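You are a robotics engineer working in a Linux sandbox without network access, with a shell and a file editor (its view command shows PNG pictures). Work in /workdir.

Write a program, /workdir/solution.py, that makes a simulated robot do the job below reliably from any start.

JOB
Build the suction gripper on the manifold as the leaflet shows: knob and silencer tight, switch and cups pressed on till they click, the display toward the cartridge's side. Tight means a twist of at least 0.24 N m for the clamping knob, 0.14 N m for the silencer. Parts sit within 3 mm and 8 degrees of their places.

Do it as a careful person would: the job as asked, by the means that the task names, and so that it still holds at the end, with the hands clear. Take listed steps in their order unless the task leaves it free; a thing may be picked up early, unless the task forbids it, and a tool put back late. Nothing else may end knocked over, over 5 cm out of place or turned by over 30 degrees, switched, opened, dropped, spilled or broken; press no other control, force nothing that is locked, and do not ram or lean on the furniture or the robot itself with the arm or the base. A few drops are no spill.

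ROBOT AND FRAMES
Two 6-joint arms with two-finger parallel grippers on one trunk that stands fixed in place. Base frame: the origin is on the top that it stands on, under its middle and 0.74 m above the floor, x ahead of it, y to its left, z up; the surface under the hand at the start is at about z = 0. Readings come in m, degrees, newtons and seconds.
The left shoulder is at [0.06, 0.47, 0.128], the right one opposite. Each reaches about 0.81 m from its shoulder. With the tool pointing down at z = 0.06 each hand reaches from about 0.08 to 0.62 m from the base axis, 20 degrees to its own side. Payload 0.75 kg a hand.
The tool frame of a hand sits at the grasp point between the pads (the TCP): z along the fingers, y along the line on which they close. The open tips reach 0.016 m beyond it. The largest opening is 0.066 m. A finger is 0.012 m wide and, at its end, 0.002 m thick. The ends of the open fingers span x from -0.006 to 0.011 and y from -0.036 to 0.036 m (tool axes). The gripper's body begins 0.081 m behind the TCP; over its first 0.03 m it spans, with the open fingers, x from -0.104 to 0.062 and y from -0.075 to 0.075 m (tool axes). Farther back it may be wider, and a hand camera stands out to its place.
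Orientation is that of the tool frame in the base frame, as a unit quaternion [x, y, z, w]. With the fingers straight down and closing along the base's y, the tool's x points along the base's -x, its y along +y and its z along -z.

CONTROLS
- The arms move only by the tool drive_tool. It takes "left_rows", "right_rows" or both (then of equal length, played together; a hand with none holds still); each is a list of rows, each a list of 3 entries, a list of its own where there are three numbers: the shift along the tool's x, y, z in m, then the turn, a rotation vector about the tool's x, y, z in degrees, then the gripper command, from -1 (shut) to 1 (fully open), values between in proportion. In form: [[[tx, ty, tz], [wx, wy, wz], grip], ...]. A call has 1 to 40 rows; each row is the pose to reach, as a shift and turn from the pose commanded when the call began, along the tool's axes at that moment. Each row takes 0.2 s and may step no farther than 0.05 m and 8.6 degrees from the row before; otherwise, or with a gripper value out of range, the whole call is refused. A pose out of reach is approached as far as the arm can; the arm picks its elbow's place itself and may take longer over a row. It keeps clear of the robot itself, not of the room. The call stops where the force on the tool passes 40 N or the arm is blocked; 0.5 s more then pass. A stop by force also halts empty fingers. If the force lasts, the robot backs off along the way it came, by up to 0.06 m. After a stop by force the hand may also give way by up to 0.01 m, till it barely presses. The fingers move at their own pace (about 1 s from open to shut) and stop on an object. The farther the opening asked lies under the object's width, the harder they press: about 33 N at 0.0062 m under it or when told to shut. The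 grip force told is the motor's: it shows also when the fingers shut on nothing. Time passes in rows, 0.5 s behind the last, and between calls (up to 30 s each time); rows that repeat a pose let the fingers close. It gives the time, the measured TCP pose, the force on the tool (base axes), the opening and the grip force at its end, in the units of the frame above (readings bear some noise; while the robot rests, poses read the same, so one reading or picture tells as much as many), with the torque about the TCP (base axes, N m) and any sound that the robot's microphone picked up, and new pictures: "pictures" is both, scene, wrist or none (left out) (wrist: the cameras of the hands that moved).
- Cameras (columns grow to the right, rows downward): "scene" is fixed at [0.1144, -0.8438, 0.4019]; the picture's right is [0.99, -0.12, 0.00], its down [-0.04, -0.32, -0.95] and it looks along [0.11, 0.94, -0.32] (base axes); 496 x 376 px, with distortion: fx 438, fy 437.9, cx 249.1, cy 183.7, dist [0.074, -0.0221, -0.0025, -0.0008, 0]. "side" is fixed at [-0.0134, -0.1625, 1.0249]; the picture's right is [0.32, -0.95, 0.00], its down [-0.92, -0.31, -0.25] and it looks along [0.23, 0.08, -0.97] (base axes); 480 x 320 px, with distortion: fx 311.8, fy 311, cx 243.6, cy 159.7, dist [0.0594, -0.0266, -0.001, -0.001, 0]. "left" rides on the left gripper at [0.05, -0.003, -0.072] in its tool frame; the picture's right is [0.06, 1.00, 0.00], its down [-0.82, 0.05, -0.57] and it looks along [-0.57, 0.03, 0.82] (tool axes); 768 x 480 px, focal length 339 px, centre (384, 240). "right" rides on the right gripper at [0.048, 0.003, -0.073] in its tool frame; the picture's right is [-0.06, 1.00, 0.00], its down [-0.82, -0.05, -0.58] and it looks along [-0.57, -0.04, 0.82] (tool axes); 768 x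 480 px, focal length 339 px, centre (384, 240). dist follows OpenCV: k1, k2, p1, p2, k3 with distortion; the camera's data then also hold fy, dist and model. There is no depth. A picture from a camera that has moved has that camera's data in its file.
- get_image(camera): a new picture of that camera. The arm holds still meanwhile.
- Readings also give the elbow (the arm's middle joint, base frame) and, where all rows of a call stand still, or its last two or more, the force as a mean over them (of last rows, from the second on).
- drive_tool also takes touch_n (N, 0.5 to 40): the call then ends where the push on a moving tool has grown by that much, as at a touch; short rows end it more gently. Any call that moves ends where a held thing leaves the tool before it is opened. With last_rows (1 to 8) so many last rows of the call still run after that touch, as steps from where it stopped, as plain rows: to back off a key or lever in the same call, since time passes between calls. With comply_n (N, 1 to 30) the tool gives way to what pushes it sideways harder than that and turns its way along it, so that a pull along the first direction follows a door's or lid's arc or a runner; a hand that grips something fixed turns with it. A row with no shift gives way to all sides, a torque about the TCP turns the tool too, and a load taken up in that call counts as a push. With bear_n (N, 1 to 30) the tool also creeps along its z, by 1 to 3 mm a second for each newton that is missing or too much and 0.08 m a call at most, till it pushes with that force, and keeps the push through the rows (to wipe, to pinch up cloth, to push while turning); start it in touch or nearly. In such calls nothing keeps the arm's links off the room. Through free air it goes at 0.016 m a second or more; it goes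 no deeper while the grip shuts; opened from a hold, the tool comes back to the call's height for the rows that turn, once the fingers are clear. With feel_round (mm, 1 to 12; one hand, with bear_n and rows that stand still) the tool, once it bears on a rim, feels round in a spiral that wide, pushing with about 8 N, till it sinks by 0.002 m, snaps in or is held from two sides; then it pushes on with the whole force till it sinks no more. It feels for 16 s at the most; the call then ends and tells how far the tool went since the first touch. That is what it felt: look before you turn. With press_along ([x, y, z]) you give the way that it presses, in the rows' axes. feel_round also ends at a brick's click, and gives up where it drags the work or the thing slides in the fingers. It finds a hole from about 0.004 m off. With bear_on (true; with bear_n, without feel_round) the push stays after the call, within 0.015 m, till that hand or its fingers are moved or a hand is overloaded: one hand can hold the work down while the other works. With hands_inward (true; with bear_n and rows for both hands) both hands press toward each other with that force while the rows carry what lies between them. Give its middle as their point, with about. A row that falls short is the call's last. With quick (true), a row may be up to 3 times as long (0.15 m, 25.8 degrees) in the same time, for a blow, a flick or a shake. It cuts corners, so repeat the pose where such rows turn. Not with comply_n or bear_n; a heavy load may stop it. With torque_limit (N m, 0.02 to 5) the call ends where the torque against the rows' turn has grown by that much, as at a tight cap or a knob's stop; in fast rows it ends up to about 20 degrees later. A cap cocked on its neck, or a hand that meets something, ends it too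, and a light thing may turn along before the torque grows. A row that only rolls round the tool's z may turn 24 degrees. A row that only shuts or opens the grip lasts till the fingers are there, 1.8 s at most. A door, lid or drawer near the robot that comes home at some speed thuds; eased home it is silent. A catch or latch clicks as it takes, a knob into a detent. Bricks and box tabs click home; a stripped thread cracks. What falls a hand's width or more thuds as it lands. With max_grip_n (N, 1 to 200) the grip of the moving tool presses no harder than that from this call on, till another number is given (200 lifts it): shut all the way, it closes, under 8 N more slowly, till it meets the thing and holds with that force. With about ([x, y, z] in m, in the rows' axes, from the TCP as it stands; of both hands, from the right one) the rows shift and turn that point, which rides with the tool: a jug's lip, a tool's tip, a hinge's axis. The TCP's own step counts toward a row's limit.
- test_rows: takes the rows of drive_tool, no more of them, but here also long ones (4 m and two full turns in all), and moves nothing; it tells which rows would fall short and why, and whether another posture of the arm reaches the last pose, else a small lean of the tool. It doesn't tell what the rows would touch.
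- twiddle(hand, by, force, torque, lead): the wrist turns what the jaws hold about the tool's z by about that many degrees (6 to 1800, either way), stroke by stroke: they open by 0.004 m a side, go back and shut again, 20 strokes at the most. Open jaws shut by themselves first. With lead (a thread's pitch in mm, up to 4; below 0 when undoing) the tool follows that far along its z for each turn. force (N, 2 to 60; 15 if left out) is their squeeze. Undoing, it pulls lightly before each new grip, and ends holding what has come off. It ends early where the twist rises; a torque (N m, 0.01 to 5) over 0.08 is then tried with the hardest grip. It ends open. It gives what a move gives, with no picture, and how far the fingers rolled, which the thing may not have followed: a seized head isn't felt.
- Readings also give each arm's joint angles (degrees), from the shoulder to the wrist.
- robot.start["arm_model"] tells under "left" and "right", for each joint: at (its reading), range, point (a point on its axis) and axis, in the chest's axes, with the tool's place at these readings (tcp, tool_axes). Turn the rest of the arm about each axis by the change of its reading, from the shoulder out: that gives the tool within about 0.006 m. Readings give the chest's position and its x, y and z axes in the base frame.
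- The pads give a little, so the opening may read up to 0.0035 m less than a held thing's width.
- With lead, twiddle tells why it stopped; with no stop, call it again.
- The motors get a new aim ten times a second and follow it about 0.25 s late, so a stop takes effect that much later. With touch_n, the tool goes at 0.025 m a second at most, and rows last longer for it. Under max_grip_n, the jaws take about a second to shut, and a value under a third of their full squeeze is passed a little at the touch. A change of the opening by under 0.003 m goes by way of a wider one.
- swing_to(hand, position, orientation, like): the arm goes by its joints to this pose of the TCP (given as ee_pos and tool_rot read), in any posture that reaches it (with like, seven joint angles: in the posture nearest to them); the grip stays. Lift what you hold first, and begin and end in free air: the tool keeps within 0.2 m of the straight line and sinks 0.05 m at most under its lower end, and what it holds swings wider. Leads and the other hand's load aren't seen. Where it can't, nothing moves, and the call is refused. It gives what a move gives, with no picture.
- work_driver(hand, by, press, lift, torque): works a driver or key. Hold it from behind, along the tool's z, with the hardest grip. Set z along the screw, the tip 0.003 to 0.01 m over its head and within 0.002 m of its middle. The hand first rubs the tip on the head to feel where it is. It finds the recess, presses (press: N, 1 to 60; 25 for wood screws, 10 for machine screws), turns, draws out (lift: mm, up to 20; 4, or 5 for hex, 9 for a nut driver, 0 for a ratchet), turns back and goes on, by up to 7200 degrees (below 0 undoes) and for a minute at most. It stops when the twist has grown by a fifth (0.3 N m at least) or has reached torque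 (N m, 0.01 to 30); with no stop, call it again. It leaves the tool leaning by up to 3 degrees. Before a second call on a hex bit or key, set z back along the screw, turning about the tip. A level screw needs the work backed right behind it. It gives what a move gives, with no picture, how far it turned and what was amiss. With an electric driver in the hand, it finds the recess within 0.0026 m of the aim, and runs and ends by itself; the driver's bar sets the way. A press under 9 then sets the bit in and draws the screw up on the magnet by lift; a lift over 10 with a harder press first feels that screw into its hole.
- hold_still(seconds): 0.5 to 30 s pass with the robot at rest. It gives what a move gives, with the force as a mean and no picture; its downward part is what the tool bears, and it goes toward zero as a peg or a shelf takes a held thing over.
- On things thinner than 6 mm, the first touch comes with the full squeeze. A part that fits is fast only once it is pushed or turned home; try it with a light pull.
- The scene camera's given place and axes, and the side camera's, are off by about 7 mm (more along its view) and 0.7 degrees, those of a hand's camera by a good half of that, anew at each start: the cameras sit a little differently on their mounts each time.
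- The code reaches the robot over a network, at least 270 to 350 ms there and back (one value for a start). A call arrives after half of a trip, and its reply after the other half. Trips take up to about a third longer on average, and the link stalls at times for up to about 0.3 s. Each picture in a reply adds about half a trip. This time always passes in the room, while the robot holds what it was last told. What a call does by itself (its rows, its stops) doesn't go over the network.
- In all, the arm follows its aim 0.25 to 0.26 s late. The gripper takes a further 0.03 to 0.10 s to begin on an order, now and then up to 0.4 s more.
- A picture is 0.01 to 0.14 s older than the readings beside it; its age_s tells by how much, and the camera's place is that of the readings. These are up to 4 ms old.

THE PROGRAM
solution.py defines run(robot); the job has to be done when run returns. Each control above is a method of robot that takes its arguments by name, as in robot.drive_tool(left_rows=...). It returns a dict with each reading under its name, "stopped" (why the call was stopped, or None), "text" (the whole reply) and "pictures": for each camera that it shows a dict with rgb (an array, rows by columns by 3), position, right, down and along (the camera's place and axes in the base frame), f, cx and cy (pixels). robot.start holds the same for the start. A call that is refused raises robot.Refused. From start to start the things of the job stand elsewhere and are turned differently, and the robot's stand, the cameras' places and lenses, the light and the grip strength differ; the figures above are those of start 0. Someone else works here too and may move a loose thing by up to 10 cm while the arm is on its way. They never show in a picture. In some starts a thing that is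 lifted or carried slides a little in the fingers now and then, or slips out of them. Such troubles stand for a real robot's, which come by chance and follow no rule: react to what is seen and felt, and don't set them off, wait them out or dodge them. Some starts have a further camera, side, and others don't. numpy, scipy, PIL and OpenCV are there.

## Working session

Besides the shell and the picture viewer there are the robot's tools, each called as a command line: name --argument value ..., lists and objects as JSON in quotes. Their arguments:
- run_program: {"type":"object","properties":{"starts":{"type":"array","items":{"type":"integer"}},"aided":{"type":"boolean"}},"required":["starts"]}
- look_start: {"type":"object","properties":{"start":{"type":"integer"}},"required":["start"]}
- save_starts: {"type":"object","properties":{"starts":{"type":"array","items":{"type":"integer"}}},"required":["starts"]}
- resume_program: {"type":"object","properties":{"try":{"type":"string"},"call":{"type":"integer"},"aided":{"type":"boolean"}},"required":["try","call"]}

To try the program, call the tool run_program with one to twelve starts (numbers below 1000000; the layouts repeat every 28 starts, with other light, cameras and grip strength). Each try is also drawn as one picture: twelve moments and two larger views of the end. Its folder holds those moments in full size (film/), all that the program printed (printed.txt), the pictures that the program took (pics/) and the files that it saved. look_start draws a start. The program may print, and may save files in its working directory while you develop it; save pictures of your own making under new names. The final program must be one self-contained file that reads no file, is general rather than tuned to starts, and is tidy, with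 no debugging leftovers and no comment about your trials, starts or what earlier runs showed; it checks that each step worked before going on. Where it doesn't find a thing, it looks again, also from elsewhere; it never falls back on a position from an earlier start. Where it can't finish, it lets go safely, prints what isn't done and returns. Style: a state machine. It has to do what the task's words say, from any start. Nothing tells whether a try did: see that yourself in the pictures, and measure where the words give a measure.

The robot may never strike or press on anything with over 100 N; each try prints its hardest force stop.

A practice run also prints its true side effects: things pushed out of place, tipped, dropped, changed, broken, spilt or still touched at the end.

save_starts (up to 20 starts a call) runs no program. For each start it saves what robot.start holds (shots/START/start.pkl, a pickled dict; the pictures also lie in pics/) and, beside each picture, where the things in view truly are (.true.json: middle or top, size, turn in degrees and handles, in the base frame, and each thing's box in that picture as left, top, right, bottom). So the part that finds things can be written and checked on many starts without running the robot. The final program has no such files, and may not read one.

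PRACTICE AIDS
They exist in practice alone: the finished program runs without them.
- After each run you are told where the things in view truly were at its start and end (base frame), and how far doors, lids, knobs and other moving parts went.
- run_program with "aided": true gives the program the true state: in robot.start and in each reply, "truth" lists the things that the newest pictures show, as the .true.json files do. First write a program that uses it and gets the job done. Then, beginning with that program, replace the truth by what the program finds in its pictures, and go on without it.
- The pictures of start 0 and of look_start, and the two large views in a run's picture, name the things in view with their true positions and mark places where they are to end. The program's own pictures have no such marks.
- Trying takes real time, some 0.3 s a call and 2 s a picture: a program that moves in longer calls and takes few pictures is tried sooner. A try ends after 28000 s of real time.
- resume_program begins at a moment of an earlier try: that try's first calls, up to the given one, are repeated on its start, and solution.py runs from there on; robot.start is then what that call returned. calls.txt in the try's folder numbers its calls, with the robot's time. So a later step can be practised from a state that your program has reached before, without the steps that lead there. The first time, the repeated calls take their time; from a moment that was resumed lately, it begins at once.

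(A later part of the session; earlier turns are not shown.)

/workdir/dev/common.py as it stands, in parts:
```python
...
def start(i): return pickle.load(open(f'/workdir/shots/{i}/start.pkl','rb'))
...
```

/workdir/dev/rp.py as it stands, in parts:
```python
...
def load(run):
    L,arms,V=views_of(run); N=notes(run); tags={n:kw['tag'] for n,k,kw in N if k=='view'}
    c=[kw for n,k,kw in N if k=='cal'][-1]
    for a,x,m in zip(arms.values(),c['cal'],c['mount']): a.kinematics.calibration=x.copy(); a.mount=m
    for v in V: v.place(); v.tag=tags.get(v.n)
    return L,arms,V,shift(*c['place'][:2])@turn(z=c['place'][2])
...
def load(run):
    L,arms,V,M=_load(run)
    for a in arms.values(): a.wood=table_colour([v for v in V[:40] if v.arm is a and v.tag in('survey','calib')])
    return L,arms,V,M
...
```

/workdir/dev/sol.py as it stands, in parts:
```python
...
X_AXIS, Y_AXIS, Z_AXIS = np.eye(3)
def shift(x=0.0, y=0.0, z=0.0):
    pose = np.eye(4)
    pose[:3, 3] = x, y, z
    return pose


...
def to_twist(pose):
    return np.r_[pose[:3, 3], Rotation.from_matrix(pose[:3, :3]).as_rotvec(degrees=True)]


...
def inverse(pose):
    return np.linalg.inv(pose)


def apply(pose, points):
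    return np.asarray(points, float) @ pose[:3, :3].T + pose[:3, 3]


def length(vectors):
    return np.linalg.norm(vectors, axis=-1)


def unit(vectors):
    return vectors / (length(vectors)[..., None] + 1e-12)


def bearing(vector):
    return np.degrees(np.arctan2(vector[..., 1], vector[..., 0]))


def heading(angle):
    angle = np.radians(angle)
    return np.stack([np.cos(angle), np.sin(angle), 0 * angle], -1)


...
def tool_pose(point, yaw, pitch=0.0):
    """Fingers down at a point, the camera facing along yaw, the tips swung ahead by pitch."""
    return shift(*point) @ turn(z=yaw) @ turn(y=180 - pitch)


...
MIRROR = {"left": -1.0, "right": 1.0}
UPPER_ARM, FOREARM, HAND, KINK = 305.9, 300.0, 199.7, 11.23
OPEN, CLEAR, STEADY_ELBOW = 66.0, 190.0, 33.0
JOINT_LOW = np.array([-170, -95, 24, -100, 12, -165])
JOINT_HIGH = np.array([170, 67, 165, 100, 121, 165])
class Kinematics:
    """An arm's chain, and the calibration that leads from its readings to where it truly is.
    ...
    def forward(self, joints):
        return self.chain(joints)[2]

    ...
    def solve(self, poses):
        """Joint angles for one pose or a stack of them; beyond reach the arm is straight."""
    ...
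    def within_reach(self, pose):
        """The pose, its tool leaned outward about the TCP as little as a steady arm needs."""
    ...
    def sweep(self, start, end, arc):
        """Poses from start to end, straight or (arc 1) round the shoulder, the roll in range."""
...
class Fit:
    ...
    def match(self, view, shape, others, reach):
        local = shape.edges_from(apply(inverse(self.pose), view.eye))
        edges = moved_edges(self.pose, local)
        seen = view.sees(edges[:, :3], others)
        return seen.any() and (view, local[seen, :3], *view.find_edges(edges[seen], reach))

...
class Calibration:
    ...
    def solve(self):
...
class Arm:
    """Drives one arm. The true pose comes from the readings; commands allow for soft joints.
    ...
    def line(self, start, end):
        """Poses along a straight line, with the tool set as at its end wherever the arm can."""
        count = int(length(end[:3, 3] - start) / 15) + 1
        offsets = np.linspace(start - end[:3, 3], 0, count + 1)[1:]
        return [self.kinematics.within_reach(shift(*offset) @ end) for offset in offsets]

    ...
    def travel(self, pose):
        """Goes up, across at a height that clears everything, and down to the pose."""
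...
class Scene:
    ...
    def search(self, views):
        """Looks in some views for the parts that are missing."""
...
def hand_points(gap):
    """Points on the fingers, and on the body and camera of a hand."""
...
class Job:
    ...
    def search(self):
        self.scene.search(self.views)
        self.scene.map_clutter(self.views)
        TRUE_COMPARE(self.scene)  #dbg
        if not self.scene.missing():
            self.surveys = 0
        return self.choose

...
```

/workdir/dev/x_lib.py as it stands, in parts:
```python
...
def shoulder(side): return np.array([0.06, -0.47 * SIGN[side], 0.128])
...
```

View /workdir/v/a.png

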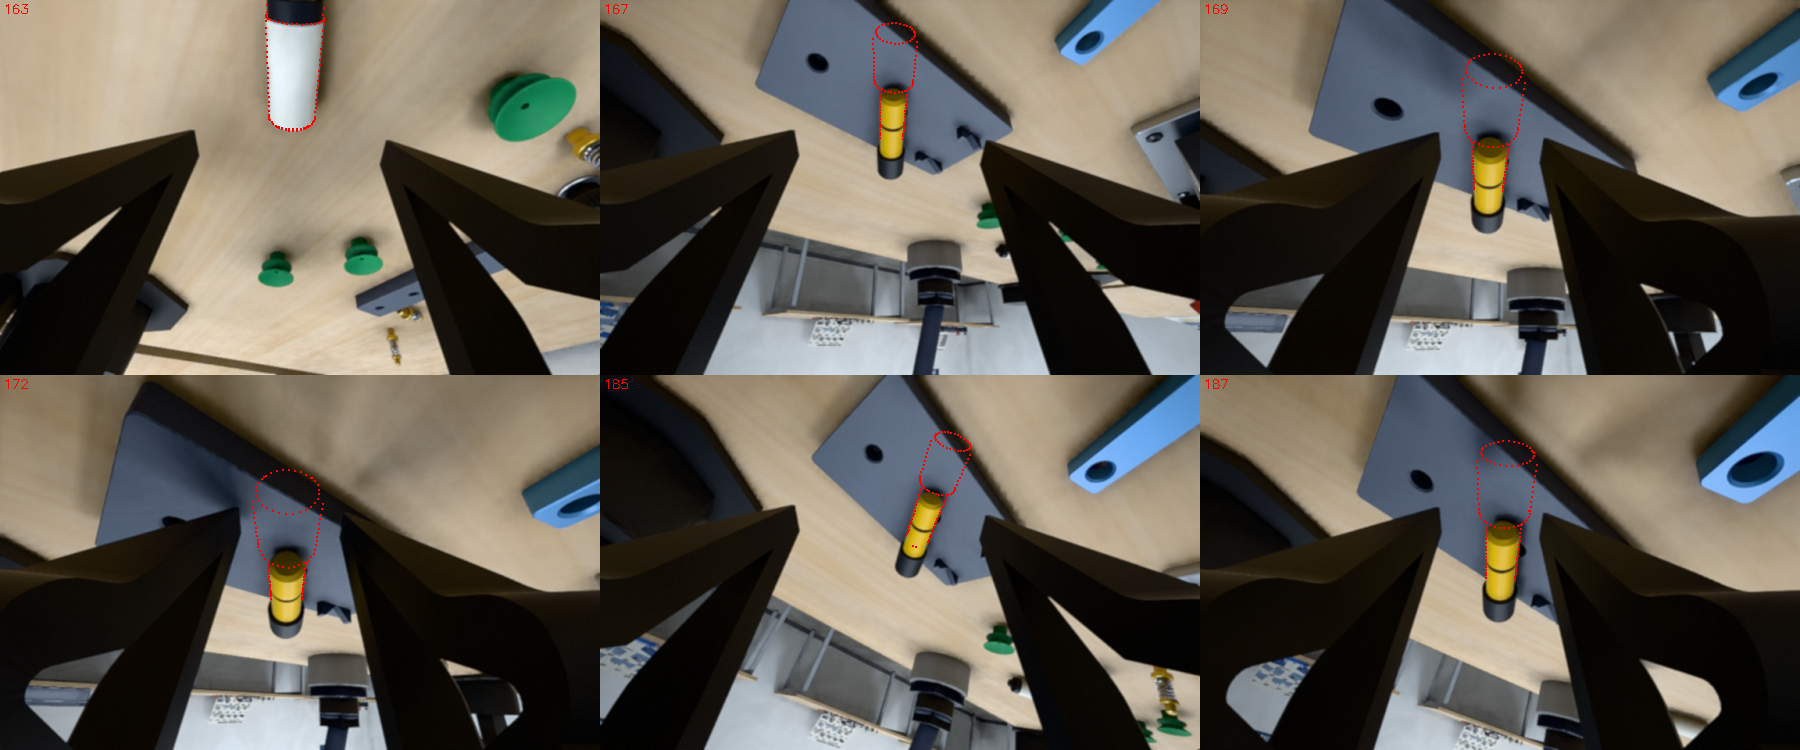

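```bash
cd /workdir && awk -F'[][ ]' '$2>=336 && $2<=353' runs/017_start78/dbg.txt | grep -v "STATE\|truth" | cut -c1-420 | tail -22; echo; awk -F'[][ ]' '$2>=130 && $2<=160' runs/017_start76/dbg.txt | grep -v "STATE\|truth\|steer" | cut -c1-420; python3 - <<'E'
import glob,re,collections,numpy as np
D=collections.defaultdict(list)
for f in sorted(glob.glob('/workdir/runs/01[57]_*/dbg.txt')):
    for l in open(f):
        m=re.match(r'\[(\d+) \d+s\] sight ([a-z ]+) (-?[\d.]+) (-?[\d.]+) (\d+)',l)
        if m: D[m[2]].append((float(m[4]),float(m[3]),f[14:25],m[1]))
for k,v in D.items():
    v.sort(); print(k,len(v),np.percentile([x[0] for x in v],[5,25,50]).round(2),[x for x in v if not(k=='cartridge' and x[2][-2:] in('72','75'))][:7])
E
```

```text
[337 709s] sight switch 0.95 0.9 102 [-0.    1.71  0.  ] [-0.22 -0.23 -0.72  0.09 -0.1  -4.98]
[337 709s] display [ 0.   -0.3  -0.43 -0.95]
[337 709s] PLAN switch left seat 0 cost 5.58 [-22.5  139.     0.67   4.92] from [188.43 474.61  21.59] to [327.38 153.14  49.  ]
[342 720s] sight switch 0.88 0.82 78 [ 0.   -1.14  0.  ] [ 0.55  0.52  1.45  0.09 -0.12 -0.94]
[343 722s]    >> drive_tool left hand out of reach, approached as far as the arm can: row 4 (row 4: the arm would meet the robot's body; short by 0.01 m and 0.0 degrees)
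[343 722s] SETBACK the left arm stopped short
[347 728s] PLAN switch left seat 0 cost 5.58 [-22.5  139.     0.66   4.92] from [188.98 473.99  23.05] to [327.38 153.14  49.  ]
[351 734s] sight switch 0.87 0.81 79 [-1.14  0.    0.  ] [ 1.06 -0.16  0.46  0.02 -0.02 -0.05]
[352 736s]    >> drive_tool left hand out of reach, approached as far as the arm can: row 4 (row 4: the arm would meet the robot's body; short by 0.012 m and 0.0 degrees)
[352 736s] SETBACK the left arm stopped short

[130 305s] eased [-1.36  0.03  0.79  0.08  0.37  0.13] F [ 0.3 -2.   1.7] open 11.2
[131 306s] let go [-1.36  0.21  0.8   0.15  0.28  0.06] F [ 0.7 -1.7  0. ] open 28.3
[134 311s] sight plunger 0.74 0.83 99 [1.71 0.   0.  ] [-0.31  0.41 -0.26 -0.11  0.07 -0.  ]
[134 311s] PLAN cartridge left seat 0 cost 3.79 [-67.5   31.     1.93   1.86] from [186.2  319.5    8.64] to [441.5   -1.29  39.3 ]
[138 321s] sight cartridge 0.88 0.9 104 [0. 0. 0.] [ 0.35  0.06 -0.09  0.34 -0.05 -0.53]
[139 323s]    >> drive_tool left hand out of reach, approached as far as the arm can: row 5 (row 5: the arm would meet the robot's body; short by 0.005 m and 0.0 degrees)
[139 323s] SETBACK the left arm stopped short
[143 329s] PLAN cartridge left seat 0 cost 3.75 [-67.5   31.     1.89   1.86] from [186.55 319.56   8.54] to [441.5   -1.29  39.3 ]
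[147 336s] sight cartridge 0.89 0.88 104 [0. 0. 0.] [ 0.04  0.19 -0.02  0.08 -0.02  0.08]
[148 339s]    >> drive_tool left hand out of reach, approached as far as the arm can: row 5 (row 5: the arm would meet the robot's body; short by 0.004 m and 0.0 degrees)
[148 339s] SETBACK the left arm stopped short
[152 345s] PLAN cartridge left seat 0 cost 3.75 [-67.5   31.     1.89   1.86] from [186.59 319.76   8.53] to [441.5   -1.29  39.3 ]
[156 352s] sight cartridge 0.88 0.88 104 [0. 0. 0.] [ 0.25 -0.08 -0.26  0.   -0.01 -0.02]
[158 356s] sight cartridge 0.94 0.85 102 [ 0.   -0.87  0.  ] [ 0.16  1.14  1.03  0.37 -0.06  0.06]
[160 359s] sight cartridge 0.91 0.83 100 [0. 0. 0.] [ 0.32 -0.02  0.34 -0.32  0.05 -0.  ]
cup 316 [0.77 0.87 0.92] [(0.02, -1.0, '017_start76', '777'), (0.03, -1.0, '015_start57', '679'), (0.09, -0.99, '015_start59', '761'), (0.16, -0.97, '015_start56', '88'), (0.64, 0.9, '015_start57', '89'), (0.67, 0.98, '015_start57', '87'), (0.71, 1.0, '015_start57', '696')]
cartridge 103 [0.25 0.36 0.85] [(0.68, 0.85, '015_start59', '146'), (0.73, 0.78, '015_start60', '115'), (0.74, 0.84, '015_start60', '111'), (0.75, 0.82, '015_start59', '148'), (0.77, 0.83, '015_start60', '113'), (0.77, 0.92, '017_start71', '115'), (0.79, 0.9, '015_start63', '191')]
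cross plate 68 [0.79 0.83 0.87] [(0.05, -0.53, '017_start74', '158'), (0.78, 0.68, '015_start66', '231'), (0.79, 0.72, '017_start68', '182'), (0.79, 0.72, '017_start78', '160'), (0.79, 0.73, '017_start77', '203'), (0.8, 0.69, '015_start61', '169'), (0.81, 0.67, '017_start73', '185')]
knob 96 [0.58 0.64 0.67] [(0.0, -0.99, '015_start66', '258'), (0.53, 0.82, '017_start78', '185'), (0.56, 0.84, '015_start66', '274'), (0.56, 0.89, '015_start61', '197'), (0.58, 0.85, '017_start68', '217'), (0.58, 0.85, '017_start78', '183'), (0.59, 0.86, '015_start64', '133')]
silencer 111 [0.8  0.86 0.9 ] [(0.62, 0.91, '017_start75', '150'), (0.74, 0.96, '017_start71', '109'), (0.75, 0.91, '017_start75', '146'), (0.76, 0.9, '017_start71', '259'), (0.77, 0.78, '017_start71', '257'), (0.8, 0.95, '017_start69', '483'), (0.81, 0.88, '015_start67', '321')]
switch 137 [0.73 0.82 0.87] [(0.43, 0.85, '015_start62', '355'), (0.59, 0.62, '015_start63', '423'), (0.6, 0.94, '015_start62', '363'), (0.64, 0.71, '015_start56', '374'), (0.69, 0.32, '015_start57', '108'), (0.72, 0.99, '015_start63', '416'), (0.73, 0.88, '015_start64', '403')]
plunger 308 [0.72 0.8  0.83] [(0.61, 0.81, '015_start63', '531'), (0.61, 0.81, '017_start79', '451'), (0.62, 0.83, '017_start68', '508'), (0.64, 0.79, '017_start68', '574'), (0.65, 0.84, '015_start63', '505'), (0.66, 0.63, '015_start58', '390'), (0.66, 0.81, '017_start73', '119')]
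```

```bash
cd /workdir && cat dev/build.py && cat dev/ed.py && ls dev/*.py | tr '\n' ' '
```

```text
import sys,glob,re
def source(final=False,extra=None):
    parts=[open(f).read().strip('\n') for f in sorted(glob.glob('/workdir/src/p*.py'))]
    s='\n\n\n'.join(parts)+'\n'
    if final: return ''.join(l for l in s.splitlines(True) if not l.rstrip().endswith('#dbg'))
    s+='\n\n'+open('/workdir/dev/harness.py').read()
    if extra: s+='\n\n'+open(extra).read()
    return s+'\n\nif "run" in globals(): run = _wrap(run)\n'
if __name__=='__main__':
    a=sys.argv[1] if len(sys.argv)>1 else None
    if a=='resume':   # build.py resume RUN CALL [exp.py]
        import pickle,base64
        f=open(sorted(glob.glob(f'/workdir/runs/{sys.argv[2]}'))[-1]+'/notes.pkl','rb'); N=[]
        while True:
            try: N.append(pickle.load(f))
            except Exception: break
        st=[kw for n,k,kw in N if k=='state' and n==int(sys.argv[3])][0]
        body=open(sys.argv[4]).read() if len(sys.argv)>4 else f"def go(job): job.run(job.{st['name']})"
        open('/tmp/resume.py','w').write(f"import base64\n{body}\ndef run(robot):\n    go(thaw(base64.b64decode({base64.b64encode(st['job'])!r})))\n"); a='/tmp/resume.py'; print(st['name'])
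    s=source(a=='final',None if a=='final' else a); compile(s,'solution.py','exec'); open('/workdir/solution.py','w').write(s); open('/workdir/dev/sol.py','w').write(source()); print(len(s.splitlines()),'lines')
def sub(f,a,b,n=1):
    f='/workdir/src/'+f if '/' not in f else f
    s=open(f).read(); assert a in s,(f,a); open(f,'w').write(s.replace(a,b) if n==0 else s.replace(a,b,n))
def between(f,a,b,new):
    "replace from the start of a up to the start of b (None: end of file)"
    f='/workdir/src/'+f if '/' not in f else f
    s=open(f).read(); i=s.index(a); j=len(s) if b is None else s.index(b,i+1); open(f,'w').write(s[:i]+new+s[j:])
dev/a3.py dev/ba0.py dev/build.py dev/common.py dev/e1.py dev/e2.py dev/e3.py dev/e4.py dev/ed.py dev/ef.py dev/fing.py dev/fr.py dev/harness.py dev/held.py dev/ins.py dev/kin.py dev/kin2.py dev/mf.py dev/prof.py dev/rep.py dev/rp.py dev/sol.py dev/sol_old.py dev/t1.py dev/t10.py dev/t11.py dev/t12.py dev/t13.py dev/t14.py dev/t15.py dev/t16.py dev/t17.py dev/t18.py dev/t19.py dev/t2.py dev/t20.py dev/t21.py dev/t22.py dev/t23.py dev/t24.py dev/t25.py dev/t26.py dev/t27.py dev/t28.py dev/t29.py dev/t3.py dev/t30.py dev/t31.py dev/t32.py dev/t33.py dev/t34.py dev/t35.py dev/t36.py dev/t37.py dev/t38.py dev/t4.py dev/t5.py dev/t6.py dev/t7.py dev/t8.py dev/t9.py dev/x_lib.py dev/x_noise.py dev/x_torque.py 
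```

```bash
cd /workdir && cat > dev/x_body.py <<'E'
def run(robot):
    rng=np.random.default_rng(int(robot.start['left_ee_pos'][0]*1e4)); out=[]
    arms=[Arm(robot,s) for s in MIRROR]
    for arm in arms:
        k=arm.kinematics; arm.travel(tool_pose((400,k.shoulder[1],230),0))
    import time; t0=time.time()
    while len(out)<700 and time.time()-t0<700:
        arm=arms[len(out)%2]; k=arm.kinematics
        if rng.random()<0.7: p=k.shoulder*(1,1,0)+heading(k.sign*rng.uniform(-60,140))*rng.uniform(110,260)
        else: p=heading(rng.uniform(0,360))*rng.uniform(60,200)
        p[2]=rng.uniform(17,60)
        pose=tool_pose(p,rng.uniform(0,360),rng.uniform(-50,50))
        j=k.solve(pose)
        if np.minimum(j-JOINT_LOW,JOINT_HIGH-j).min()<0: continue
        up=shift(z=230-p[2])@pose; start=k.forward(arm.command)
        way=k.sweep(start,k.within_reach(up),1); way=way[::-2][::-1]+arm.line(up[:3,3],pose)[::-3][::-1]
        rows=[]
        for w in way:
            t=to_twist(inverse(start)@w); rows.append([(t[:3]/1000).tolist(),t[3:].tolist(),1.0])
        try: r=robot._r.test_rows(**{arm.side+'_rows':rows})['text']
        except robot.Refused as e: r='REFUSED '+str(e)
        out.append((arm.side,way,r))
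    _pk.dump(out,open('body.pkl','wb'))
E
python3 dev/build.py dev/x_body.py
```

```text
2002 lines
```

run_program --starts '[78]' --aided true

```text
start 78: the program ran to its end; ended at 283 s after 706 calls; force stops 0; side effects: none; picture: runs/018_start78/film.png
truly, at the start (base frame, m): ejector cartridge middle [0.326, -0.014, 0.01], turned -64.0 degrees; cross plate middle [0.346, 0.455, 0.006], turned 86.0 degrees; spring plunger middle [0.318, -0.259, 0.025], turned -172.0 degrees; spring plunger middle [0.096, -0.354, 0.025], turned 49.0 degrees; spring plunger middle [0.391, 0.101, 0.025], turned -114.0 degrees; spring plunger middle [0.403, 0.003, 0.025], turned -21.0 degrees; clamping knob middle [0.397, 0.219, 0.014], turned 134.0 degrees; silencer middle [0.31, 0.293, 0.033], turned 155.0 degrees; vacuum switch middle [0.189, 0.474, 0.022], turned -152.0 degrees; suction cup middle [0.094, 0.176, 0.013], turned 150.0 degrees; suction cup middle [0.228, -0.069, 0.013], turned -138.0 degrees; suction cup middle [0.177, 0.166, 0.013], turned 24.0 degrees; suction cup middle [0.104, -0.098, 0.013], turned -37.0 degrees; leaflet middle [0.578, 0.033, 0.133], turned -80.0 degrees; fittings holder middle [0.19, 0.335, 0.012], turned -90.0 degrees; plunger holder middle [0.29, -0.14, 0.008], turned -90.0 degrees
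truly, at the end (base frame, m): ejector cartridge middle [0.326, -0.014, 0.01], turned -64.0 degrees; cross plate middle [0.346, 0.455, 0.006], turned 86.0 degrees; spring plunger middle [0.318, -0.259, 0.025], turned -172.0 degrees; spring plunger middle [0.096, -0.354, 0.025], turned 49.0 degrees; spring plunger middle [0.391, 0.101, 0.025], turned -114.0 degrees; spring plunger middle [0.403, 0.003, 0.025], turned -21.0 degrees; clamping knob middle [0.397, 0.219, 0.014], turned 134.0 degrees; silencer middle [0.31, 0.293, 0.033], turned 155.0 degrees; vacuum switch middle [0.189, 0.474, 0.022], turned -152.0 degrees; suction cup middle [0.094, 0.176, 0.013], turned 150.0 degrees; suction cup middle [0.228, -0.069, 0.013], turned -138.0 degrees; suction cup middle [0.177, 0.166, 0.013], turned 24.0 degrees; suction cup middle [0.104, -0.098, 0.013], turned -37.0 degrees; fittings holder middle [0.19, 0.335, 0.012], turned -90.0 degrees; plunger holder middle [0.29, -0.14, 0.008], turned -90.0 degrees
```

```bash
cd /workdir/dev && cat > t39.py <<'E'
from rp import *
import collections
D=pickle.load(open('/workdir/runs/018_start78/body.pkl','rb'))
C=collections.Counter(re.sub(r'[-\d.]+','N',r)[:260] for s,w,r in D)
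for k,v in C.most_common(12): print(v,repr(k))
for s,w,r in [d for d in D if 'body' in d[2]][:3]: print(len(w),r)
E
python3 t39.py
```

```text
342 'every row is in reach'
49 "left hand would fall short: row N, N (row N: the arm would meet the robot's body; short by N m and N degrees; no clear posture reaches the last pose from here)"
40 "right hand would fall short: row N (row N: the arm would meet the robot's body; short by N m and N degrees; no clear posture reaches the last pose from here; it does with the tool turned by [N, N, N] degrees about the base axes)"
35 "right hand would fall short: row N, N (row N: the arm would meet the robot's body; short by N m and N degrees; no clear posture reaches the last pose from here)"
31 "left hand would fall short: row N (row N: the arm would meet the robot's body; short by N m and N degrees; no clear posture reaches the last pose from here; it does with the tool turned by [N, N, N] degrees about the base axes)"
10 'left hand would fall short: row N, N, N, N, N, N, N (row N: joint N at its end (N is at the shoulder); short by N m and N degrees; another posture of the arm reaches the last pose)'
9 'right hand would fall short: row N, N, N, N, N, N, N, N (row N: joint N at its end (N is at the shoulder); short by N m and N degrees; another posture of the arm reaches the last pose)'
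8 'right hand would fall short: row N, N, N, N, N, N, N (row N: joint N at its end (N is at the shoulder); short by N m and N degrees; another posture of the arm reaches the last pose)'
7 "left hand would fall short: row N, N (row N: the arm would meet the robot's body; short by N m and N degrees; no clear posture reaches the last pose from here; it does with the tool turned by [N, N, N] degrees about the base axes)"
7 'right hand would fall short: row N, N, N, N, N, N (row N: joint N at its end (N is at the shoulder); short by N m and N degrees; another posture of the arm reaches the last pose)'
7 'left hand would fall short: row N, N, N, N, N, N, N, N, N (row N: joint N at its end (N is at the shoulder); short by N m and N degrees; another posture of the arm reaches the last pose)'
7 'left hand would fall short: row N, N, N, N, N, N (row N: joint N at its end (N is at the shoulder); short by N m and N degrees; another posture of the arm reaches the last pose)'
18 right hand would fall short: row 18 (row 18: the arm would meet the robot's body; short by 0.044 m and 0.0 degrees; no clear posture reaches the last pose from here; it does with the tool turned by [-9.0, 8.0, 8.0] degrees about the base axes)
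18 left hand would fall short: row 14, 15, 16, 17, 18 (row 14: the arm would meet the robot's body; short by 0.003 m and 1.0 degrees; no clear posture reaches the last pose from here; it does with the tool turned by [13.0, 5.0, 4.0] degrees about the base axes)
12 right hand would fall short: row 12 (row 12: the arm would meet the robot's body; short by 0.005 m and 0.0 degrees; no clear posture reaches the last pose from here; it does with the tool turned by [13.0, 5.0, -5.0] degrees about the base axes)
```

```bash
cd /workdir/dev && cat > t39.py <<'E'
from rp import *
D=pickle.load(open('/workdir/runs/018_start78/body.pkl','rb'))
free,blk=[],[]
for s,w,r in D:
    if r.startswith('every'): free+=[(s,p) for p in w[-4:]]
    else:
        m=re.search(r"\(row (\d+): the arm would meet the robot's body; short by ([\d.]+) m and ([\d.]+)",r)
        if m and int(m[1])>len(w)-4:
            i=int(m[1])-1; d=float(m[2])*1000; p=shift(*unit(w[i-1][:3,3]-w[i][:3,3])*d)@w[i]
            if float(m[3])<1.5: blk.append((s,p))
K={s:Kinematics(s,np.array([60,-470*MIRROR[s],128.])) for s in MIRROR}
fi,bo=hand_points(OPEN)
def feat(s,p):
    k=K[s]; near=length(p[:2,3])<length(p[:2,3]-k.shoulder[:2]); c=np.zeros(3) if near else k.shoulder*(1,1,0)
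    P=apply(p,bo)-c; F=apply(p,fi)-c; i=length(P[:,:2]).argmin()
    return near,length(P[:,:2]).min(),P[i,2],length(F[:,:2]).min(),length((apply(p,-Z_AXIS*HAND)-c)[:2]),k.sign*bearing(p[:3,3]-c),length((p[:3,3]-c)[:2]),p[2,3],*bo[i],k.solve(p)[2],k.solve(p)[5]
B=np.array([feat(*b) for b in blk]); F=np.array([feat(*b) for b in free])
np.set_printoptions(precision=0,suppress=True,linewidth=200)
for near in (0,1):
    b=B[B[:,0]==near]; f=F[F[:,0]==near]; print(near,len(b),len(f)); print(b[np.argsort(-b[:,1])][:22,1:]); print('free',np.percentile(f[:,1],[0,1,5,10,25,50]), 'blocked',np.percentile(b[:,1],[0,10,25,50,75,90]))
pickle.dump((free,blk),open('/tmp/fb.pkl','wb'))
E
python3 t39.py
```

```text
0 169 1088
[[ 167.  160.  149.  316.  140.  182.   68.   70.  -24.  -60.  127.  -13.]
 [ 130.  184.  114.  282.   36.  140.   92.   70.   24.  -60.  132.    8.]
 [ 124.  160.  156.  239.  139.  168.   79.   70.    8.  -60.  137.   -3.]
 [ 117.  182.  112.  264.   48.  126.   90.   70.    8.  -60.  135.   -1.]
 [ 113.  181.  116.  255.   67.  133.   91.   70.  -24.  -60.  136.    4.]
 [ 107.  196.  206.  152.   13.  257.   55.  -55.    0. -200.  157.  150.]
 [ 106.  197.  103.  245.   87.  137.   95.   62.   75.  -81.  137.   17.]
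 [ 105.  183.  112.  245.   36.  129.   93.   70.  -24.  -60.  137.   -4.]
 [ 104.   76.  120.  188.  -29.  197.   44.  -38.  -75.  -81.  153.   39.]
 [ 104.   88.  199.  184.   11.  255.   25. -104.   75. -111.  152. -133.]
 [ 103.  181.  116.  237.    8.  136.   94.   70.  -24.  -60.  138.   -7.]
 [ 102.  190.  101.  244.   18.  129.   99.   70.  -24.  -60.  137.  -11.]
 [  99.  200.   81.  245.   31.  118.   99.   62.   75.  -81.  139.   15.]
 [  99.  195.   85.  248.   74.  116.  103.   70.  -24.  -60.  138.  -11.]
 [  97.  151.  109.  172.   22.  178.   49.  -21.   75. -111.  151.   79.]
 [  96.  133.  108.  171.  -54.  171.   53.   -4.  -75.  -81.  150.  -86.]
 [  95.  202.   99.  233.  -36.  134.  100.   62.   75.  -81.  139.   19.]
 [  95.  118.  113.  174.  -27.  183.   48.   62.   75.  -81.  151.  -84.]
 [  95.  115.  109.  176.  -39.  185.   68.   29.  -75.  -81.  152.  129.]
 [  94.  174.  107.  206.  -40.  169.   72.   62.   75.  -81.  146.  -40.]
 [  93.  151.  105.  173.  -41.  169.   73.   -4.   75.  -81.  149.  115.]
 [  91.  180.  104.  184.  122.  168.   59.  -54.   75. -111.  148.  124.]]
free [ 16.  47.  65.  83. 108. 129.] blocked [ 5. 32. 43. 64. 82. 95.]
1 22 280
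[[  36.  227.  111.   85.  100.  159.   60.   39.   39. -200.   52.  -25.]
 [  34.  198.   41.  197.    2.   71.   68. -104.   56.  -81.  108. -104.]
 [  31.  199.   27.  168.  -83.   61.  109.   70.   24.  -60.  116.   89.]
 [  29.  112.  122.   98.  140.  197.  115. -104.  -75. -111.   42.   99.]
 [  21.  126.   33.   97.   -0.   97.   47.   -4.  -75.  -81.   75.  -12.]
 [  20.  115.   32.  114.  -63.  107.   51.   -4.  -75.  -81.   88.   26.]
 [  18.  282.   31.  104.  -94.   93.  167.   29.   75. -111.   93.  -71.]
 [  17.  235.   34.   87.   95.  105.  132.  -21.   75. -111.   32.  106.]
 [  15.  153.   32.   89.  -47.  105.   55.   29.   75. -111.  108.   95.]
 [  12.  216.   88.  138. -107.   96.  115. -104.    0.  -81.  110.   35.]
 [  12.  211.   10.  151.  -83.   67.  110.   62.  -75.  -81.   92.   55.]
 [  10.  178.  102.   84.  110.  152.  113. -104.   38. -111.   43.  149.]
 [  10.  214.   38.   89.  111.  117.  133.  -21.  -75. -111.   54.  107.]
 [   6.  271.    2.  117.  116.   83.  210.   12.  -56.  -81.   61.   94.]
 [   5.  195.   11.   75.   51.   77.   85.   29.  -75. -111.   59.  106.]
 [   4.  148.   25.   99.   92.   87.   62.   45.   75.  -81.   42.   68.]
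 [   4.  183.   79.   43.    2.  137.  106.   39.   39. -150.   69.  117.]
 [   3.  223.   54.   55.  -71.  114.  158.   45.   56. -111.   83.  146.]
 [   2.  175.   44.   76.   50.  112.   89.   45.   75. -111.   51.   91.]
 [   1.  216.   21.  166.   27.   76.   97.  -87.  -75.  -81.  112.  -92.]
 [   1.  212.   11.   99.  -96.   60.  121.   45.  -56.  -81.  102.  108.]
 [   1.  149.   36.   62.   21.   90.   52.   45.  -56. -111.   88.   34.]]
free [ 5.  5. 11. 16. 31. 60.] blocked [ 1.  1.  4. 11. 20. 30.]
```

```bash
cd /workdir && awk -F'[][ ]' '$2>=575 && $2<=745' runs/017_start71/dbg.txt | grep -v "STATE\|steer\|sight" | cut -c1-170 | head -96
```

```text
[575 1142s] held 0.82 107 [ 0.    0.01 -0.04  0.01 -0.05 -0.06] open 30.6
[575 1142s]   truth cup [ 1.1  1.  -1.8] yaw 34.0 tilt 1 mine 0.35
[575 1142s] base 0.89 89 [-0.59  0.39  0.87  0.01  0.14 -0.  ] [0.89 0.71 0.86 0.89 0.43]
[582 1150s] aligned [-0.5  -1.14 16.87 -0.37  0.22 -0.16] F [-3.5 -6.7 -1.9] open 30.6
[588 1157s] aligned [-0.15 -0.77 15.12 -0.22  0.24 -0.06] F [-2.  -6.2 -2.1] open 30.4
[589 1158s] pushed 12.1 2.0 [ 2.39 -0.89  9.03 -0.11 -0.11 -0.14] F [0.7 3.5 9.5] open 30.6
[590 1161s] wiggled [ 1.96 -1.27  8.44  0.02  0.24 -0.22] F [-2.3 -4.9  8. ] open 30.4
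[591 1165s] wiggled [ 0.95 -1.46  8.25 -0.04  0.16 -0.19] F [-2.5 -4.6  4.4] open 30.4
[592 1168s] wiggled [ 0.95 -1.09  8.08  0.06  0.36 -0.07] F [-2.8 -5.   5.1] open 30.4
[592 1168s] SETBACK the cup did not find its way in
[596 1176s] held 0.84 107 [ 0.04  0.03 -0.64 -0.05  3.33  0.1 ] open 30.4
[596 1176s]   truth cup [ 1.1  1.8 -1.1] yaw 34.0 tilt 2 mine 2.23
[596 1176s] base 0.91 64 [-0.38  0.39  0.68  0.04  0.07 -0.  ] [0.84 0.83 0.81 0.91 0.38]
[598 1179s] held 0.83 107 [ 0.03  0.   -0.07 -0.   -0.    0.02] open 30.4
[598 1179s]   truth cup [ 1.1  1.7 -1.7] yaw 34.0 tilt 0 mine 0.08
[598 1179s] base 0.86 84 [-0.36  0.34  1.07 -0.01  0.14 -0.  ] [0.84 0.49 0.84 0.86 0.47]
[604 1186s] aligned [-0.87  0.78 13.06 -0.1   0.11  0.07] F [-0.4 -2.1 -2.6] open 30.4
[612 1195s] aligned [ 0.01  0.37 12.83 -0.18 -0.33 -0.41] F [-1.8 -0.9 -2.1] open 30.4
[613 1197s] pushed 9.8 2.0 [ 0.26  0.25  8.65 -0.09 -0.13 -0.26] F [-1.5 -1.6  4.7] open 30.4
[614 1200s] wiggled [ 2.03  0.03  8.3  -0.18 -0.43 -0.13] F [-1.1 -3.5  5.6] open 30.2
[615 1203s] wiggled [ 1.72 -0.27  8.03 -0.12 -0.24 -0.36] F [0.4 2.4 7.2] open 30.2
[616 1206s] wiggled [ 2.07 -0.2   7.81  0.09 -0.65 -0.43] F [1.4 3.  6.6] open 30.2
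[616 1206s] SETBACK the cup did not find its way in
[620 1214s] held 0.86 106 [-0.19  0.01 -0.2  -0.03  2.24 -0.04] open 30.2
[620 1214s]   truth cup [ 0.6  2.  -1.6] yaw 33.0 tilt 2 mine 2.07
[620 1214s] base 0.78 59 [-0.31  0.39  0.52 -0.01  0.04  0.  ] [0.78 0.78 0.78 0.76 0.44]
[628 1225s] held 0.81 107 [ 0.04 -0.01 -0.12 -0.01  0.31  0.04] open 30.2
[628 1225s]   truth cup [ 1.2  2.3 -1.8] yaw 33.0 tilt 0 mine 0.08
[628 1225s] base 0.8 67 [-0.11  0.51  0.79  0.04  0.06  0.01] [0.8  0.8  0.8  0.66 0.43]
[641 1240s] aligned [-0.62  1.36 11.04  0.22  0.62 -0.01] F [0.6 2.  0.7] open 30.2
[647 1247s] aligned [-0.25  0.28 12.83  0.24  0.48 -0.21] F [2.1 2.5 0.4] open 30.2
[648 1249s] pushed 9.8 2.0 [0.9  0.47 8.51 0.29 0.71 0.01] F [-2.9 -8.1  4.6] open 30.2
[649 1252s] wiggled [ 2.46  0.21  8.48  0.15  0.27 -0.34] F [1.1 2.3 6. ] open 30.2
[650 1255s] wiggled [ 2.78  0.33  8.15  0.22  0.1  -0.38] F [1.3 1.5 7. ] open 30.2
[651 1258s] wiggled [ 1.93  0.42  8.04  0.12  0.39 -0.07] F [2.5 3.7 6.3] open 30.2
[651 1258s] SETBACK the cup did not find its way in
[655 1268s] held 0.8 107 [-0.1  -0.01 -0.37 -0.04  2.59  0.  ] open 30.2
[655 1268s]   truth cup [-0.8  3.   0.8] yaw 32.0 tilt 4 mine 3.22
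[658 1273s] eased [-2.12  2.57 -0.36  0.99  0.18  0.18] F [0.6 0.5 0.7] open 30.2
[659 1274s] let go [-1.79  2.06 -0.04  0.57  0.03  0.16] F [ 0.8  0.6 -0.2] open 47.1
[662 1280s]   truth cup [-1.4  0.7  1. ] yaw 32.0 tilt 0 mine 0.49
[662 1280s] PLAN cup right seat 2 cost 3.71 [45.   60.    0.9   2.81] from [ 416.15 -174.73   12.03] to [324.05 196.72  99.  ]
[672 1297s] gripped 30.4 33.0
[673 1298s] held 0.89 105 [-0.48  0.03 -1.96  0.   -0.76 -0.03] open 30.4
[673 1298s]   truth cup [-1.3  2.2  1.2] yaw 32.0 tilt 1 mine 0.24
[676 1306s] held 0.84 105 [-0.04 -0.01 -0.05 -0.01 -0.12  0.05] open 30.4
[676 1306s]   truth cup [ 0.7  2.  -1.1] yaw 32.0 tilt 2 mine 1.94
[676 1306s] base 0.86 65 [-0.24  0.41  0.57  0.03  0.13 -0.  ] [0.83 0.85 0.83 0.86 0.36]
[680 1311s] held 0.82 105 [-0.05 -0.   -0.01  0.   -0.07 -0.  ] open 30.4
[680 1311s]   truth cup [ 0.1  0.8 -1.7] yaw 32.0 tilt 1 mine 0.87
[680 1311s] base 0.9 87 [-0.14  0.49  0.69  0.01  0.16 -0.  ] [0.89 0.86 0.88 0.9  0.48]
[683 1315s] aligned [ 0.63 -0.48 13.73 -0.39 -0.99  0.03] F [ 0.6  0.6 -1.1] open 30.2
[684 1317s] pushed 10.7 2.0 [ 1.06 -0.05  8.9  -0.23 -0.78  0.06] F [-1.1 -2.6  5.6] open 30.2
[685 1320s] wiggled [ 2.96 -0.6   8.85 -0.15 -1.1  -0.  ] F [ 2.5  5.5 10.9] open 30.2
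[686 1323s] wiggled [ 1.69 -0.93  8.35  0.1  -0.84 -0.07] F [-3.  -7.3  4.6] open 30.2
[687 1326s] wiggled [ 3.05 -0.87  8.37 -0.06 -1.13 -0.23] F [1.5 2.4 9.7] open 30.2
[687 1326s] SETBACK the cup did not find its way in
[691 1334s] held 0.83 106 [ 0.06  0.05 -0.81 -0.09  4.54  0.2 ] open 30.2
[691 1334s]   truth cup [ 0.8  0.9 -1.8] yaw 32.0 tilt 2 mine 2.05
[691 1334s] base 0.88 59 [-0.55  0.82  0.63  0.01  0.01 -0.01] [0.85 0.29 0.78 0.88 0.44]
[694 1339s] held 0.86 106 [-0.    0.02 -0.04  0.01 -0.06 -0.08] open 30.2
[694 1339s]   truth cup [ 1.1  2.3 -1.5] yaw 32.0 tilt 0 mine 0.14
[694 1339s] base 0.91 86 [-0.39  0.15  0.95  0.03  0.12  0.  ] [0.9  0.81 0.91 0.91 0.44]
[700 1346s] aligned [ 0.67  0.91 14.98 -0.23 -0.18  0.07] F [ 0.4  0.8 -0.6] open 30.2
[703 1350s] aligned [-0.56 -0.7  13.72 -0.16  0.19 -0.24] F [ 0.1 -1.3 -0.2] open 30.2
[704 1351s] pushed 10.7 2.0 [ 0.34 -0.85  8.44 -0.11  0.34 -0.37] F [-1.2 -3.6  5. ] open 30.2
[705 1354s] wiggled [ 0.95 -0.75  8.35 -0.09  0.45 -0.29] F [0.8 1.  5.2] open 30.2
[706 1357s] wiggled [ 1.52 -1.2   8.11  0.18  0.13 -0.34] F [0.  0.4 6.3] open 30.2
[707 1360s] wiggled [ 2.36 -1.23  7.95  0.11 -0.06 -0.1 ] F [2.1 3.7 9.5] open 30.2
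[707 1360s] SETBACK the cup did not find its way in
[711 1368s] held 0.81 107 [-0.04 -0.02 -0.58 -0.05  3.38  0.12] open 30.2
[711 1368s]   truth cup [ 0.7  2.2 -1.7] yaw 32.0 tilt 3 mine 3.23
[711 1368s] base 0.88 59 [-0.53  0.48  0.83 -0.    0.01 -0.  ] [0.8  0.78 0.76 0.88 0.36]
[715 1374s] held 0.81 107 [ 0.01  0.   -0.05 -0.   -0.02  0.  ] open 30.2
[715 1374s]   truth cup [ 0.6  2.1 -1.6] yaw 32.0 tilt 0 mine 0.29
[715 1374s] base 0.83 68 [-0.48  0.91  1.    0.04 -0.01  0.  ] [0.83 0.25 0.8  0.81 0.43]
[721 1382s] aligned [ 0.42  0.06 16.39 -0.07 -0.59 -0.08] F [1.5 2.9 0.4] open 30.2
[722 1383s] pushed 13.4 2.0 [ 0.97  0.58  8.36  0.1  -0.13  0.06] F [-2.3 -5.1  5.7] open 30.2
[723 1386s] wiggled [ 2.5   0.36  8.3   0.2  -0.42 -0.26] F [2.1 4.1 9.5] open 30.2
[724 1390s] wiggled [ 3.17  0.35  8.04 -0.04 -0.75 -0.21] F [1.3 4.4 9.5] open 30.0
[725 1393s] wiggled [ 2.67  0.45  7.79  0.03 -0.48 -0.06] F [0. 1. 5.] open 30.0
[725 1393s] SETBACK the cup did not find its way in
[729 1403s] held 0.79 107 [ 0.08 -0.07 -0.62 -0.05  3.9   0.15] open 30.0
[729 1403s]   truth cup [-0.8  3.5  1.5] yaw 31.0 tilt 4 mine 4.32
[733 1409s] eased [-0.54  0.42 -0.41  0.46  0.42 -0.17] F [2.3 0.3 0.1] open 30.0
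[734 1410s] let go [-0.26  0.07  0.01  0.45  0.3  -0.28] F [ 0.8  1.5 -0.4] open 47.1
[737 1416s]   truth cup [-1.4  0.8  1.2] yaw 31.0 tilt 0 mine 0.58
[737 1416s] PLAN cup right seat 2 cost 3.71 [45.   60.    0.9   2.81] from [ 416.06 -172.84   11.85] to [324.05 196.72  99.  ]
```

```bash
cd /workdir && awk -F'[][ ]' '$2>=745 && $2<=775' runs/017_start71/dbg.txt | grep -v "STATE\|steer\|sight" | cut -c1-170 | head -20; cat dev/ins.py; cd dev; python3 ins.py 017 cup | cut -c1-200
```

```text
[747 1433s] gripped 31.5 33.0
[748 1434s] held 0.88 107 [ 0.1  -0.02 -0.84 -0.01  0.21  0.04] open 31.5
[748 1434s]   truth cup [-1.   1.6  1.1] yaw 32.0 tilt 0 mine 0.49
[751 1442s] held 0.82 107 [ 0.03 -0.02 -0.01 -0.01 -0.03  0.05] open 31.5
[751 1442s]   truth cup [ 0.5  1.2 -1.4] yaw 31.0 tilt 2 mine 1.52
[751 1442s] base 0.9 59 [-0.51  0.49  0.59  0.    0.02 -0.  ] [0.85 0.83 0.83 0.9  0.39]
[756 1449s] held 0.86 109 [ 0.11  0.01 -0.23  0.01  0.89 -0.1 ] open 31.5
[756 1449s]   truth cup [ 0.3  1.9 -1.7] yaw 32.0 tilt 1 mine 0.63
[756 1449s] base 0.87 76 [-0.27  0.61  0.69 -0.02  0.17  0.  ] [0.84 0.86 0.87 0.87 0.46]
[761 1456s] aligned [ 0.32 -0.61 11.03 -0.36  0.75  0.03] F [ 0.4 -0.4 -0.1] open 31.5
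[762 1457s] pushed 8.0 2.0 [ 1.55 -0.45  8.61 -0.27  0.86 -0.03] F [ 0.1 -1.6  5.1] open 31.5
[763 1460s] wiggled [ 1.06  0.15  2.06 -0.08  1.29  0.02] F [-2.9 -4.9  1.9] open 31.5
[764 1462s] pushed 3.0 0.0 [ 3.11  0.03  1.37 -0.11  0.91 -0.17] F [3.7 9.7 7. ] open 31.5
[765 1463s] pushed 0.0 5.0 [ 0.94 -0.14  0.92 -0.13  1.3   0.19] F [0.9 5.1 9.6] open 31.5
[766 1466s] wiggled [ 0.71 -0.12  0.88 -0.28  1.45  0.04] F [ 3.1  5.3 10.6] open 31.5
[767 1467s] pushed 0.0 5.0 [-0.99  0.04  0.44 -0.4   1.77  0.47] F [0.4 0.2 9.9] open 31.5
[768 1470s]    >> drive_tool heard: snap
[768 1470s] wiggled [-0.45  0.46 -0.84 -0.27  2.04  0.23] F [-2.1 -3.3  7.6] open 30.2
[769 1472s] eased [-0.28  0.65 -0.35 -0.16  1.76  0.3 ] F [ 0.3 -1.2 -2.4] open 30.2
[770 1473s] let go [-0.11  0.37 -2.24 -0.25  1.75  0.11] F [3.5 6.9 1.4] open 47.1
import sys,glob,re,numpy as np
kind=sys.argv[2]
for d in sorted(glob.glob(f'/workdir/runs/{sys.argv[1]}*')):
    k='';o=None
    for l in open(d+'/dbg.txt'):
        if 'STATE' in l: k=l.split()[4] if len(l.split())>4 else ''
        if k!=kind: continue
        m=re.match(r'\[(\d+) \d+s\] (aligned|pushed|wiggled|slid|eased|let go|centred)[^\[]*\[([^\]]*)\]',l)
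        if m:
            v=np.array(m[3].split(),float)
            if m[2]=='aligned':
                if o: print(o)
                o=d.split('start')[1]+':'+m[1]
            o=(o or '')+' %s%.1f/%.1f'%(m[2][0],np.hypot(*v[:2]),v[2])
        elif 'snap' in l and o: o+=' SNAP'
        elif 'SETBACK' in l and o: o+=' FAIL'
    if o: print(o)
68:615 a0.2/12.0 p0.8/7.1 SNAP w0.9/0.9 p1.0/0.9 e1.2/0.9 l1.4/0.9
68:644 a0.8/11.9 p0.9/6.3 SNAP w0.5/1.2 p0.3/1.1 e0.4/1.6 l0.9/1.5
68:671 a0.2/11.6 SNAP p1.1/1.6 p0.7/1.5 e0.4/1.9 l0.9/-1.6
68:696 a0.4/13.3 p0.6/3.0 SNAP p0.6/1.1 e0.5/1.4 l1.2/1.4
69:739 a0.5/13.3 p0.5/1.1 SNAP p0.3/0.2 e1.1/0.2 l0.7/0.4
69:771 a0.8/15.5 p1.4/7.2 SNAP w2.0/1.3 p2.3/1.2 e1.9/1.6 l1.6/2.0
69:800 a0.5/12.9 p0.4/2.6 SNAP p0.7/1.1 e0.6/2.9 l0.7/3.4
69:825 a0.6/13.8 p0.1/2.9 SNAP p0.5/1.4 e0.3/1.7 l0.9/-0.3
70:539 a0.4/14.1 p0.8/3.0 SNAP p1.8/1.6 e1.8/1.7 l1.8/1.7
70:570 a0.6/13.5 p0.8/2.4 SNAP p0.9/0.9 e1.8/1.2 l1.1/0.8
70:595 a0.7/13.1 p1.3/2.8 SNAP p0.6/1.5 e1.0/1.7 l1.5/1.5
70:623 a0.4/13.7 SNAP p0.5/1.1 p1.3/1.0 e1.2/1.8 l1.0/2.1
71:507 a1.3/11.1
71:510 a0.2/11.2 p0.3/7.1 SNAP w0.6/1.4 p0.5/1.3 e0.9/1.6 l0.3/1.7
71:546 a0.4/10.9 p0.5/7.5 SNAP w0.8/1.1 p0.9/0.8 e0.9/0.9 l1.0/0.9
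71:582 a1.2/16.9
71:588 a0.8/15.1 p2.6/9.0 w2.3/8.4 w1.7/8.2 w1.4/8.1 FAIL
71:604 a1.2/13.1
71:612 a0.4/12.8 p0.4/8.7 w2.0/8.3 w1.7/8.0 w2.1/7.8 FAIL
71:641 a1.5/11.0
71:647 a0.4/12.8 p1.0/8.5 w2.5/8.5 w2.8/8.2 w2.0/8.0 FAIL e3.3/-0.4 l2.7/-0.0
71:683 a0.8/13.7 p1.1/8.9 w3.0/8.8 w1.9/8.3 w3.2/8.4 FAIL
71:700 a1.1/15.0
71:703 a0.9/13.7 p0.9/8.4 w1.2/8.3 w1.9/8.1 w2.7/8.0 FAIL
71:721 a0.4/16.4 p1.1/8.4 w2.5/8.3 w3.2/8.0 w2.7/7.8 FAIL e0.7/-0.4 l0.3/0.0
71:761 a0.7/11.0 p1.6/8.6 w1.1/2.1 p3.1/1.4 p1.0/0.9 w0.7/0.9 p1.0/0.4 SNAP w0.6/-0.8 e0.7/-0.3 l0.4/-2.2
71:803 a0.6/10.4 SNAP p1.1/1.8 p0.7/1.3 e0.4/1.4 l1.4/-8.5
 e0.3/2.4 l0.9/2.5
73:537 a0.6/13.0 p0.2/7.1 SNAP w1.3/0.8 p0.7/0.8 e0.7/0.9 l0.7/1.1
73:564 a0.7/14.7 SNAP p0.3/1.0 p0.3/1.0 e0.2/1.5 l0.3/1.7
73:593 a0.5/11.1 p0.4/3.4 SNAP p0.2/1.2 e0.4/0.8 l1.2/0.8
73:626 a0.4/11.8 p0.2/2.9 SNAP p0.5/1.1 e0.8/1.3 l1.1/1.3
74:540 a0.3/13.0 p0.5/2.5 SNAP p0.6/1.0 e0.6/1.0 l0.7/1.1
74:565 a1.5/11.9
74:567 a1.0/12.8 p0.8/2.2 SNAP p0.4/1.2 e0.6/1.1 l1.3/1.4
74:595 a0.7/13.7 p0.7/3.1 SNAP p1.0/1.8 e1.2/1.9 l1.1/2.0
74:623 a0.5/11.1 p1.0/7.1 SNAP w1.5/1.1 p1.6/1.0 e1.0/1.2 l1.2/3.0
 e1.2/0.9 l1.2/1.0 e1.7/0.9 l2.2/1.2
 e1.0/0.6 l0.9/0.7
76:737 a0.8/11.2 p0.7/7.4 SNAP w1.0/1.7 p0.9/1.6 e1.1/3.3 l1.1/5.5
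76:764 a0.4/12.9 SNAP p0.5/1.0 p0.8/0.7 e1.0/0.8 l1.2/-2.2 FAIL
76:813 a1.1/8.5
76:824 a0.7/14.5 SNAP p0.1/1.1 p0.4/1.1 e0.6/1.3 l0.1/-0.9
76:849 a1.3/11.9
76:851 a1.8/12.6
76:853 a0.7/12.2 SNAP p0.3/0.8 p0.4/0.5 e0.7/0.6 l1.1/0.9
 e1.8/2.3 l1.5/2.3
77:568 a1.1/13.0
77:574 a0.8/15.5 p0.3/6.4 SNAP w0.1/0.5 p0.1/0.4 e0.7/1.7 l0.6/1.8
77:604 a0.5/8.2 p0.7/2.2 p0.7/1.9 SNAP p1.1/0.8 e1.0/1.0 l1.0/1.3
77:632 a0.2/11.3 p0.7/7.5 SNAP w1.1/1.4 p1.1/1.3 e1.4/1.4 l0.6/1.6
77:665 a0.2/13.2 p1.4/2.2 SNAP p0.4/1.0 e0.3/2.2 l0.4/2.4
79:561 a0.9/12.4
79:566 a0.5/12.9 p0.5/2.5 SNAP p0.9/1.1 e1.4/1.3 l0.3/1.1
79:592 a0.1/12.7 p0.4/2.5 SNAP p0.2/1.6 e0.2/1.7 l0.1/2.6
79:628 a1.0/12.8
79:634 a0.1/12.8 SNAP p0.9/1.2 p0.4/0.9 e0.3/3.2 l0.2/3.5
79:660 a0.2/13.8 SNAP p0.9/2.6 p0.8/2.4 e0.7/2.5 l0.7/2.6
```

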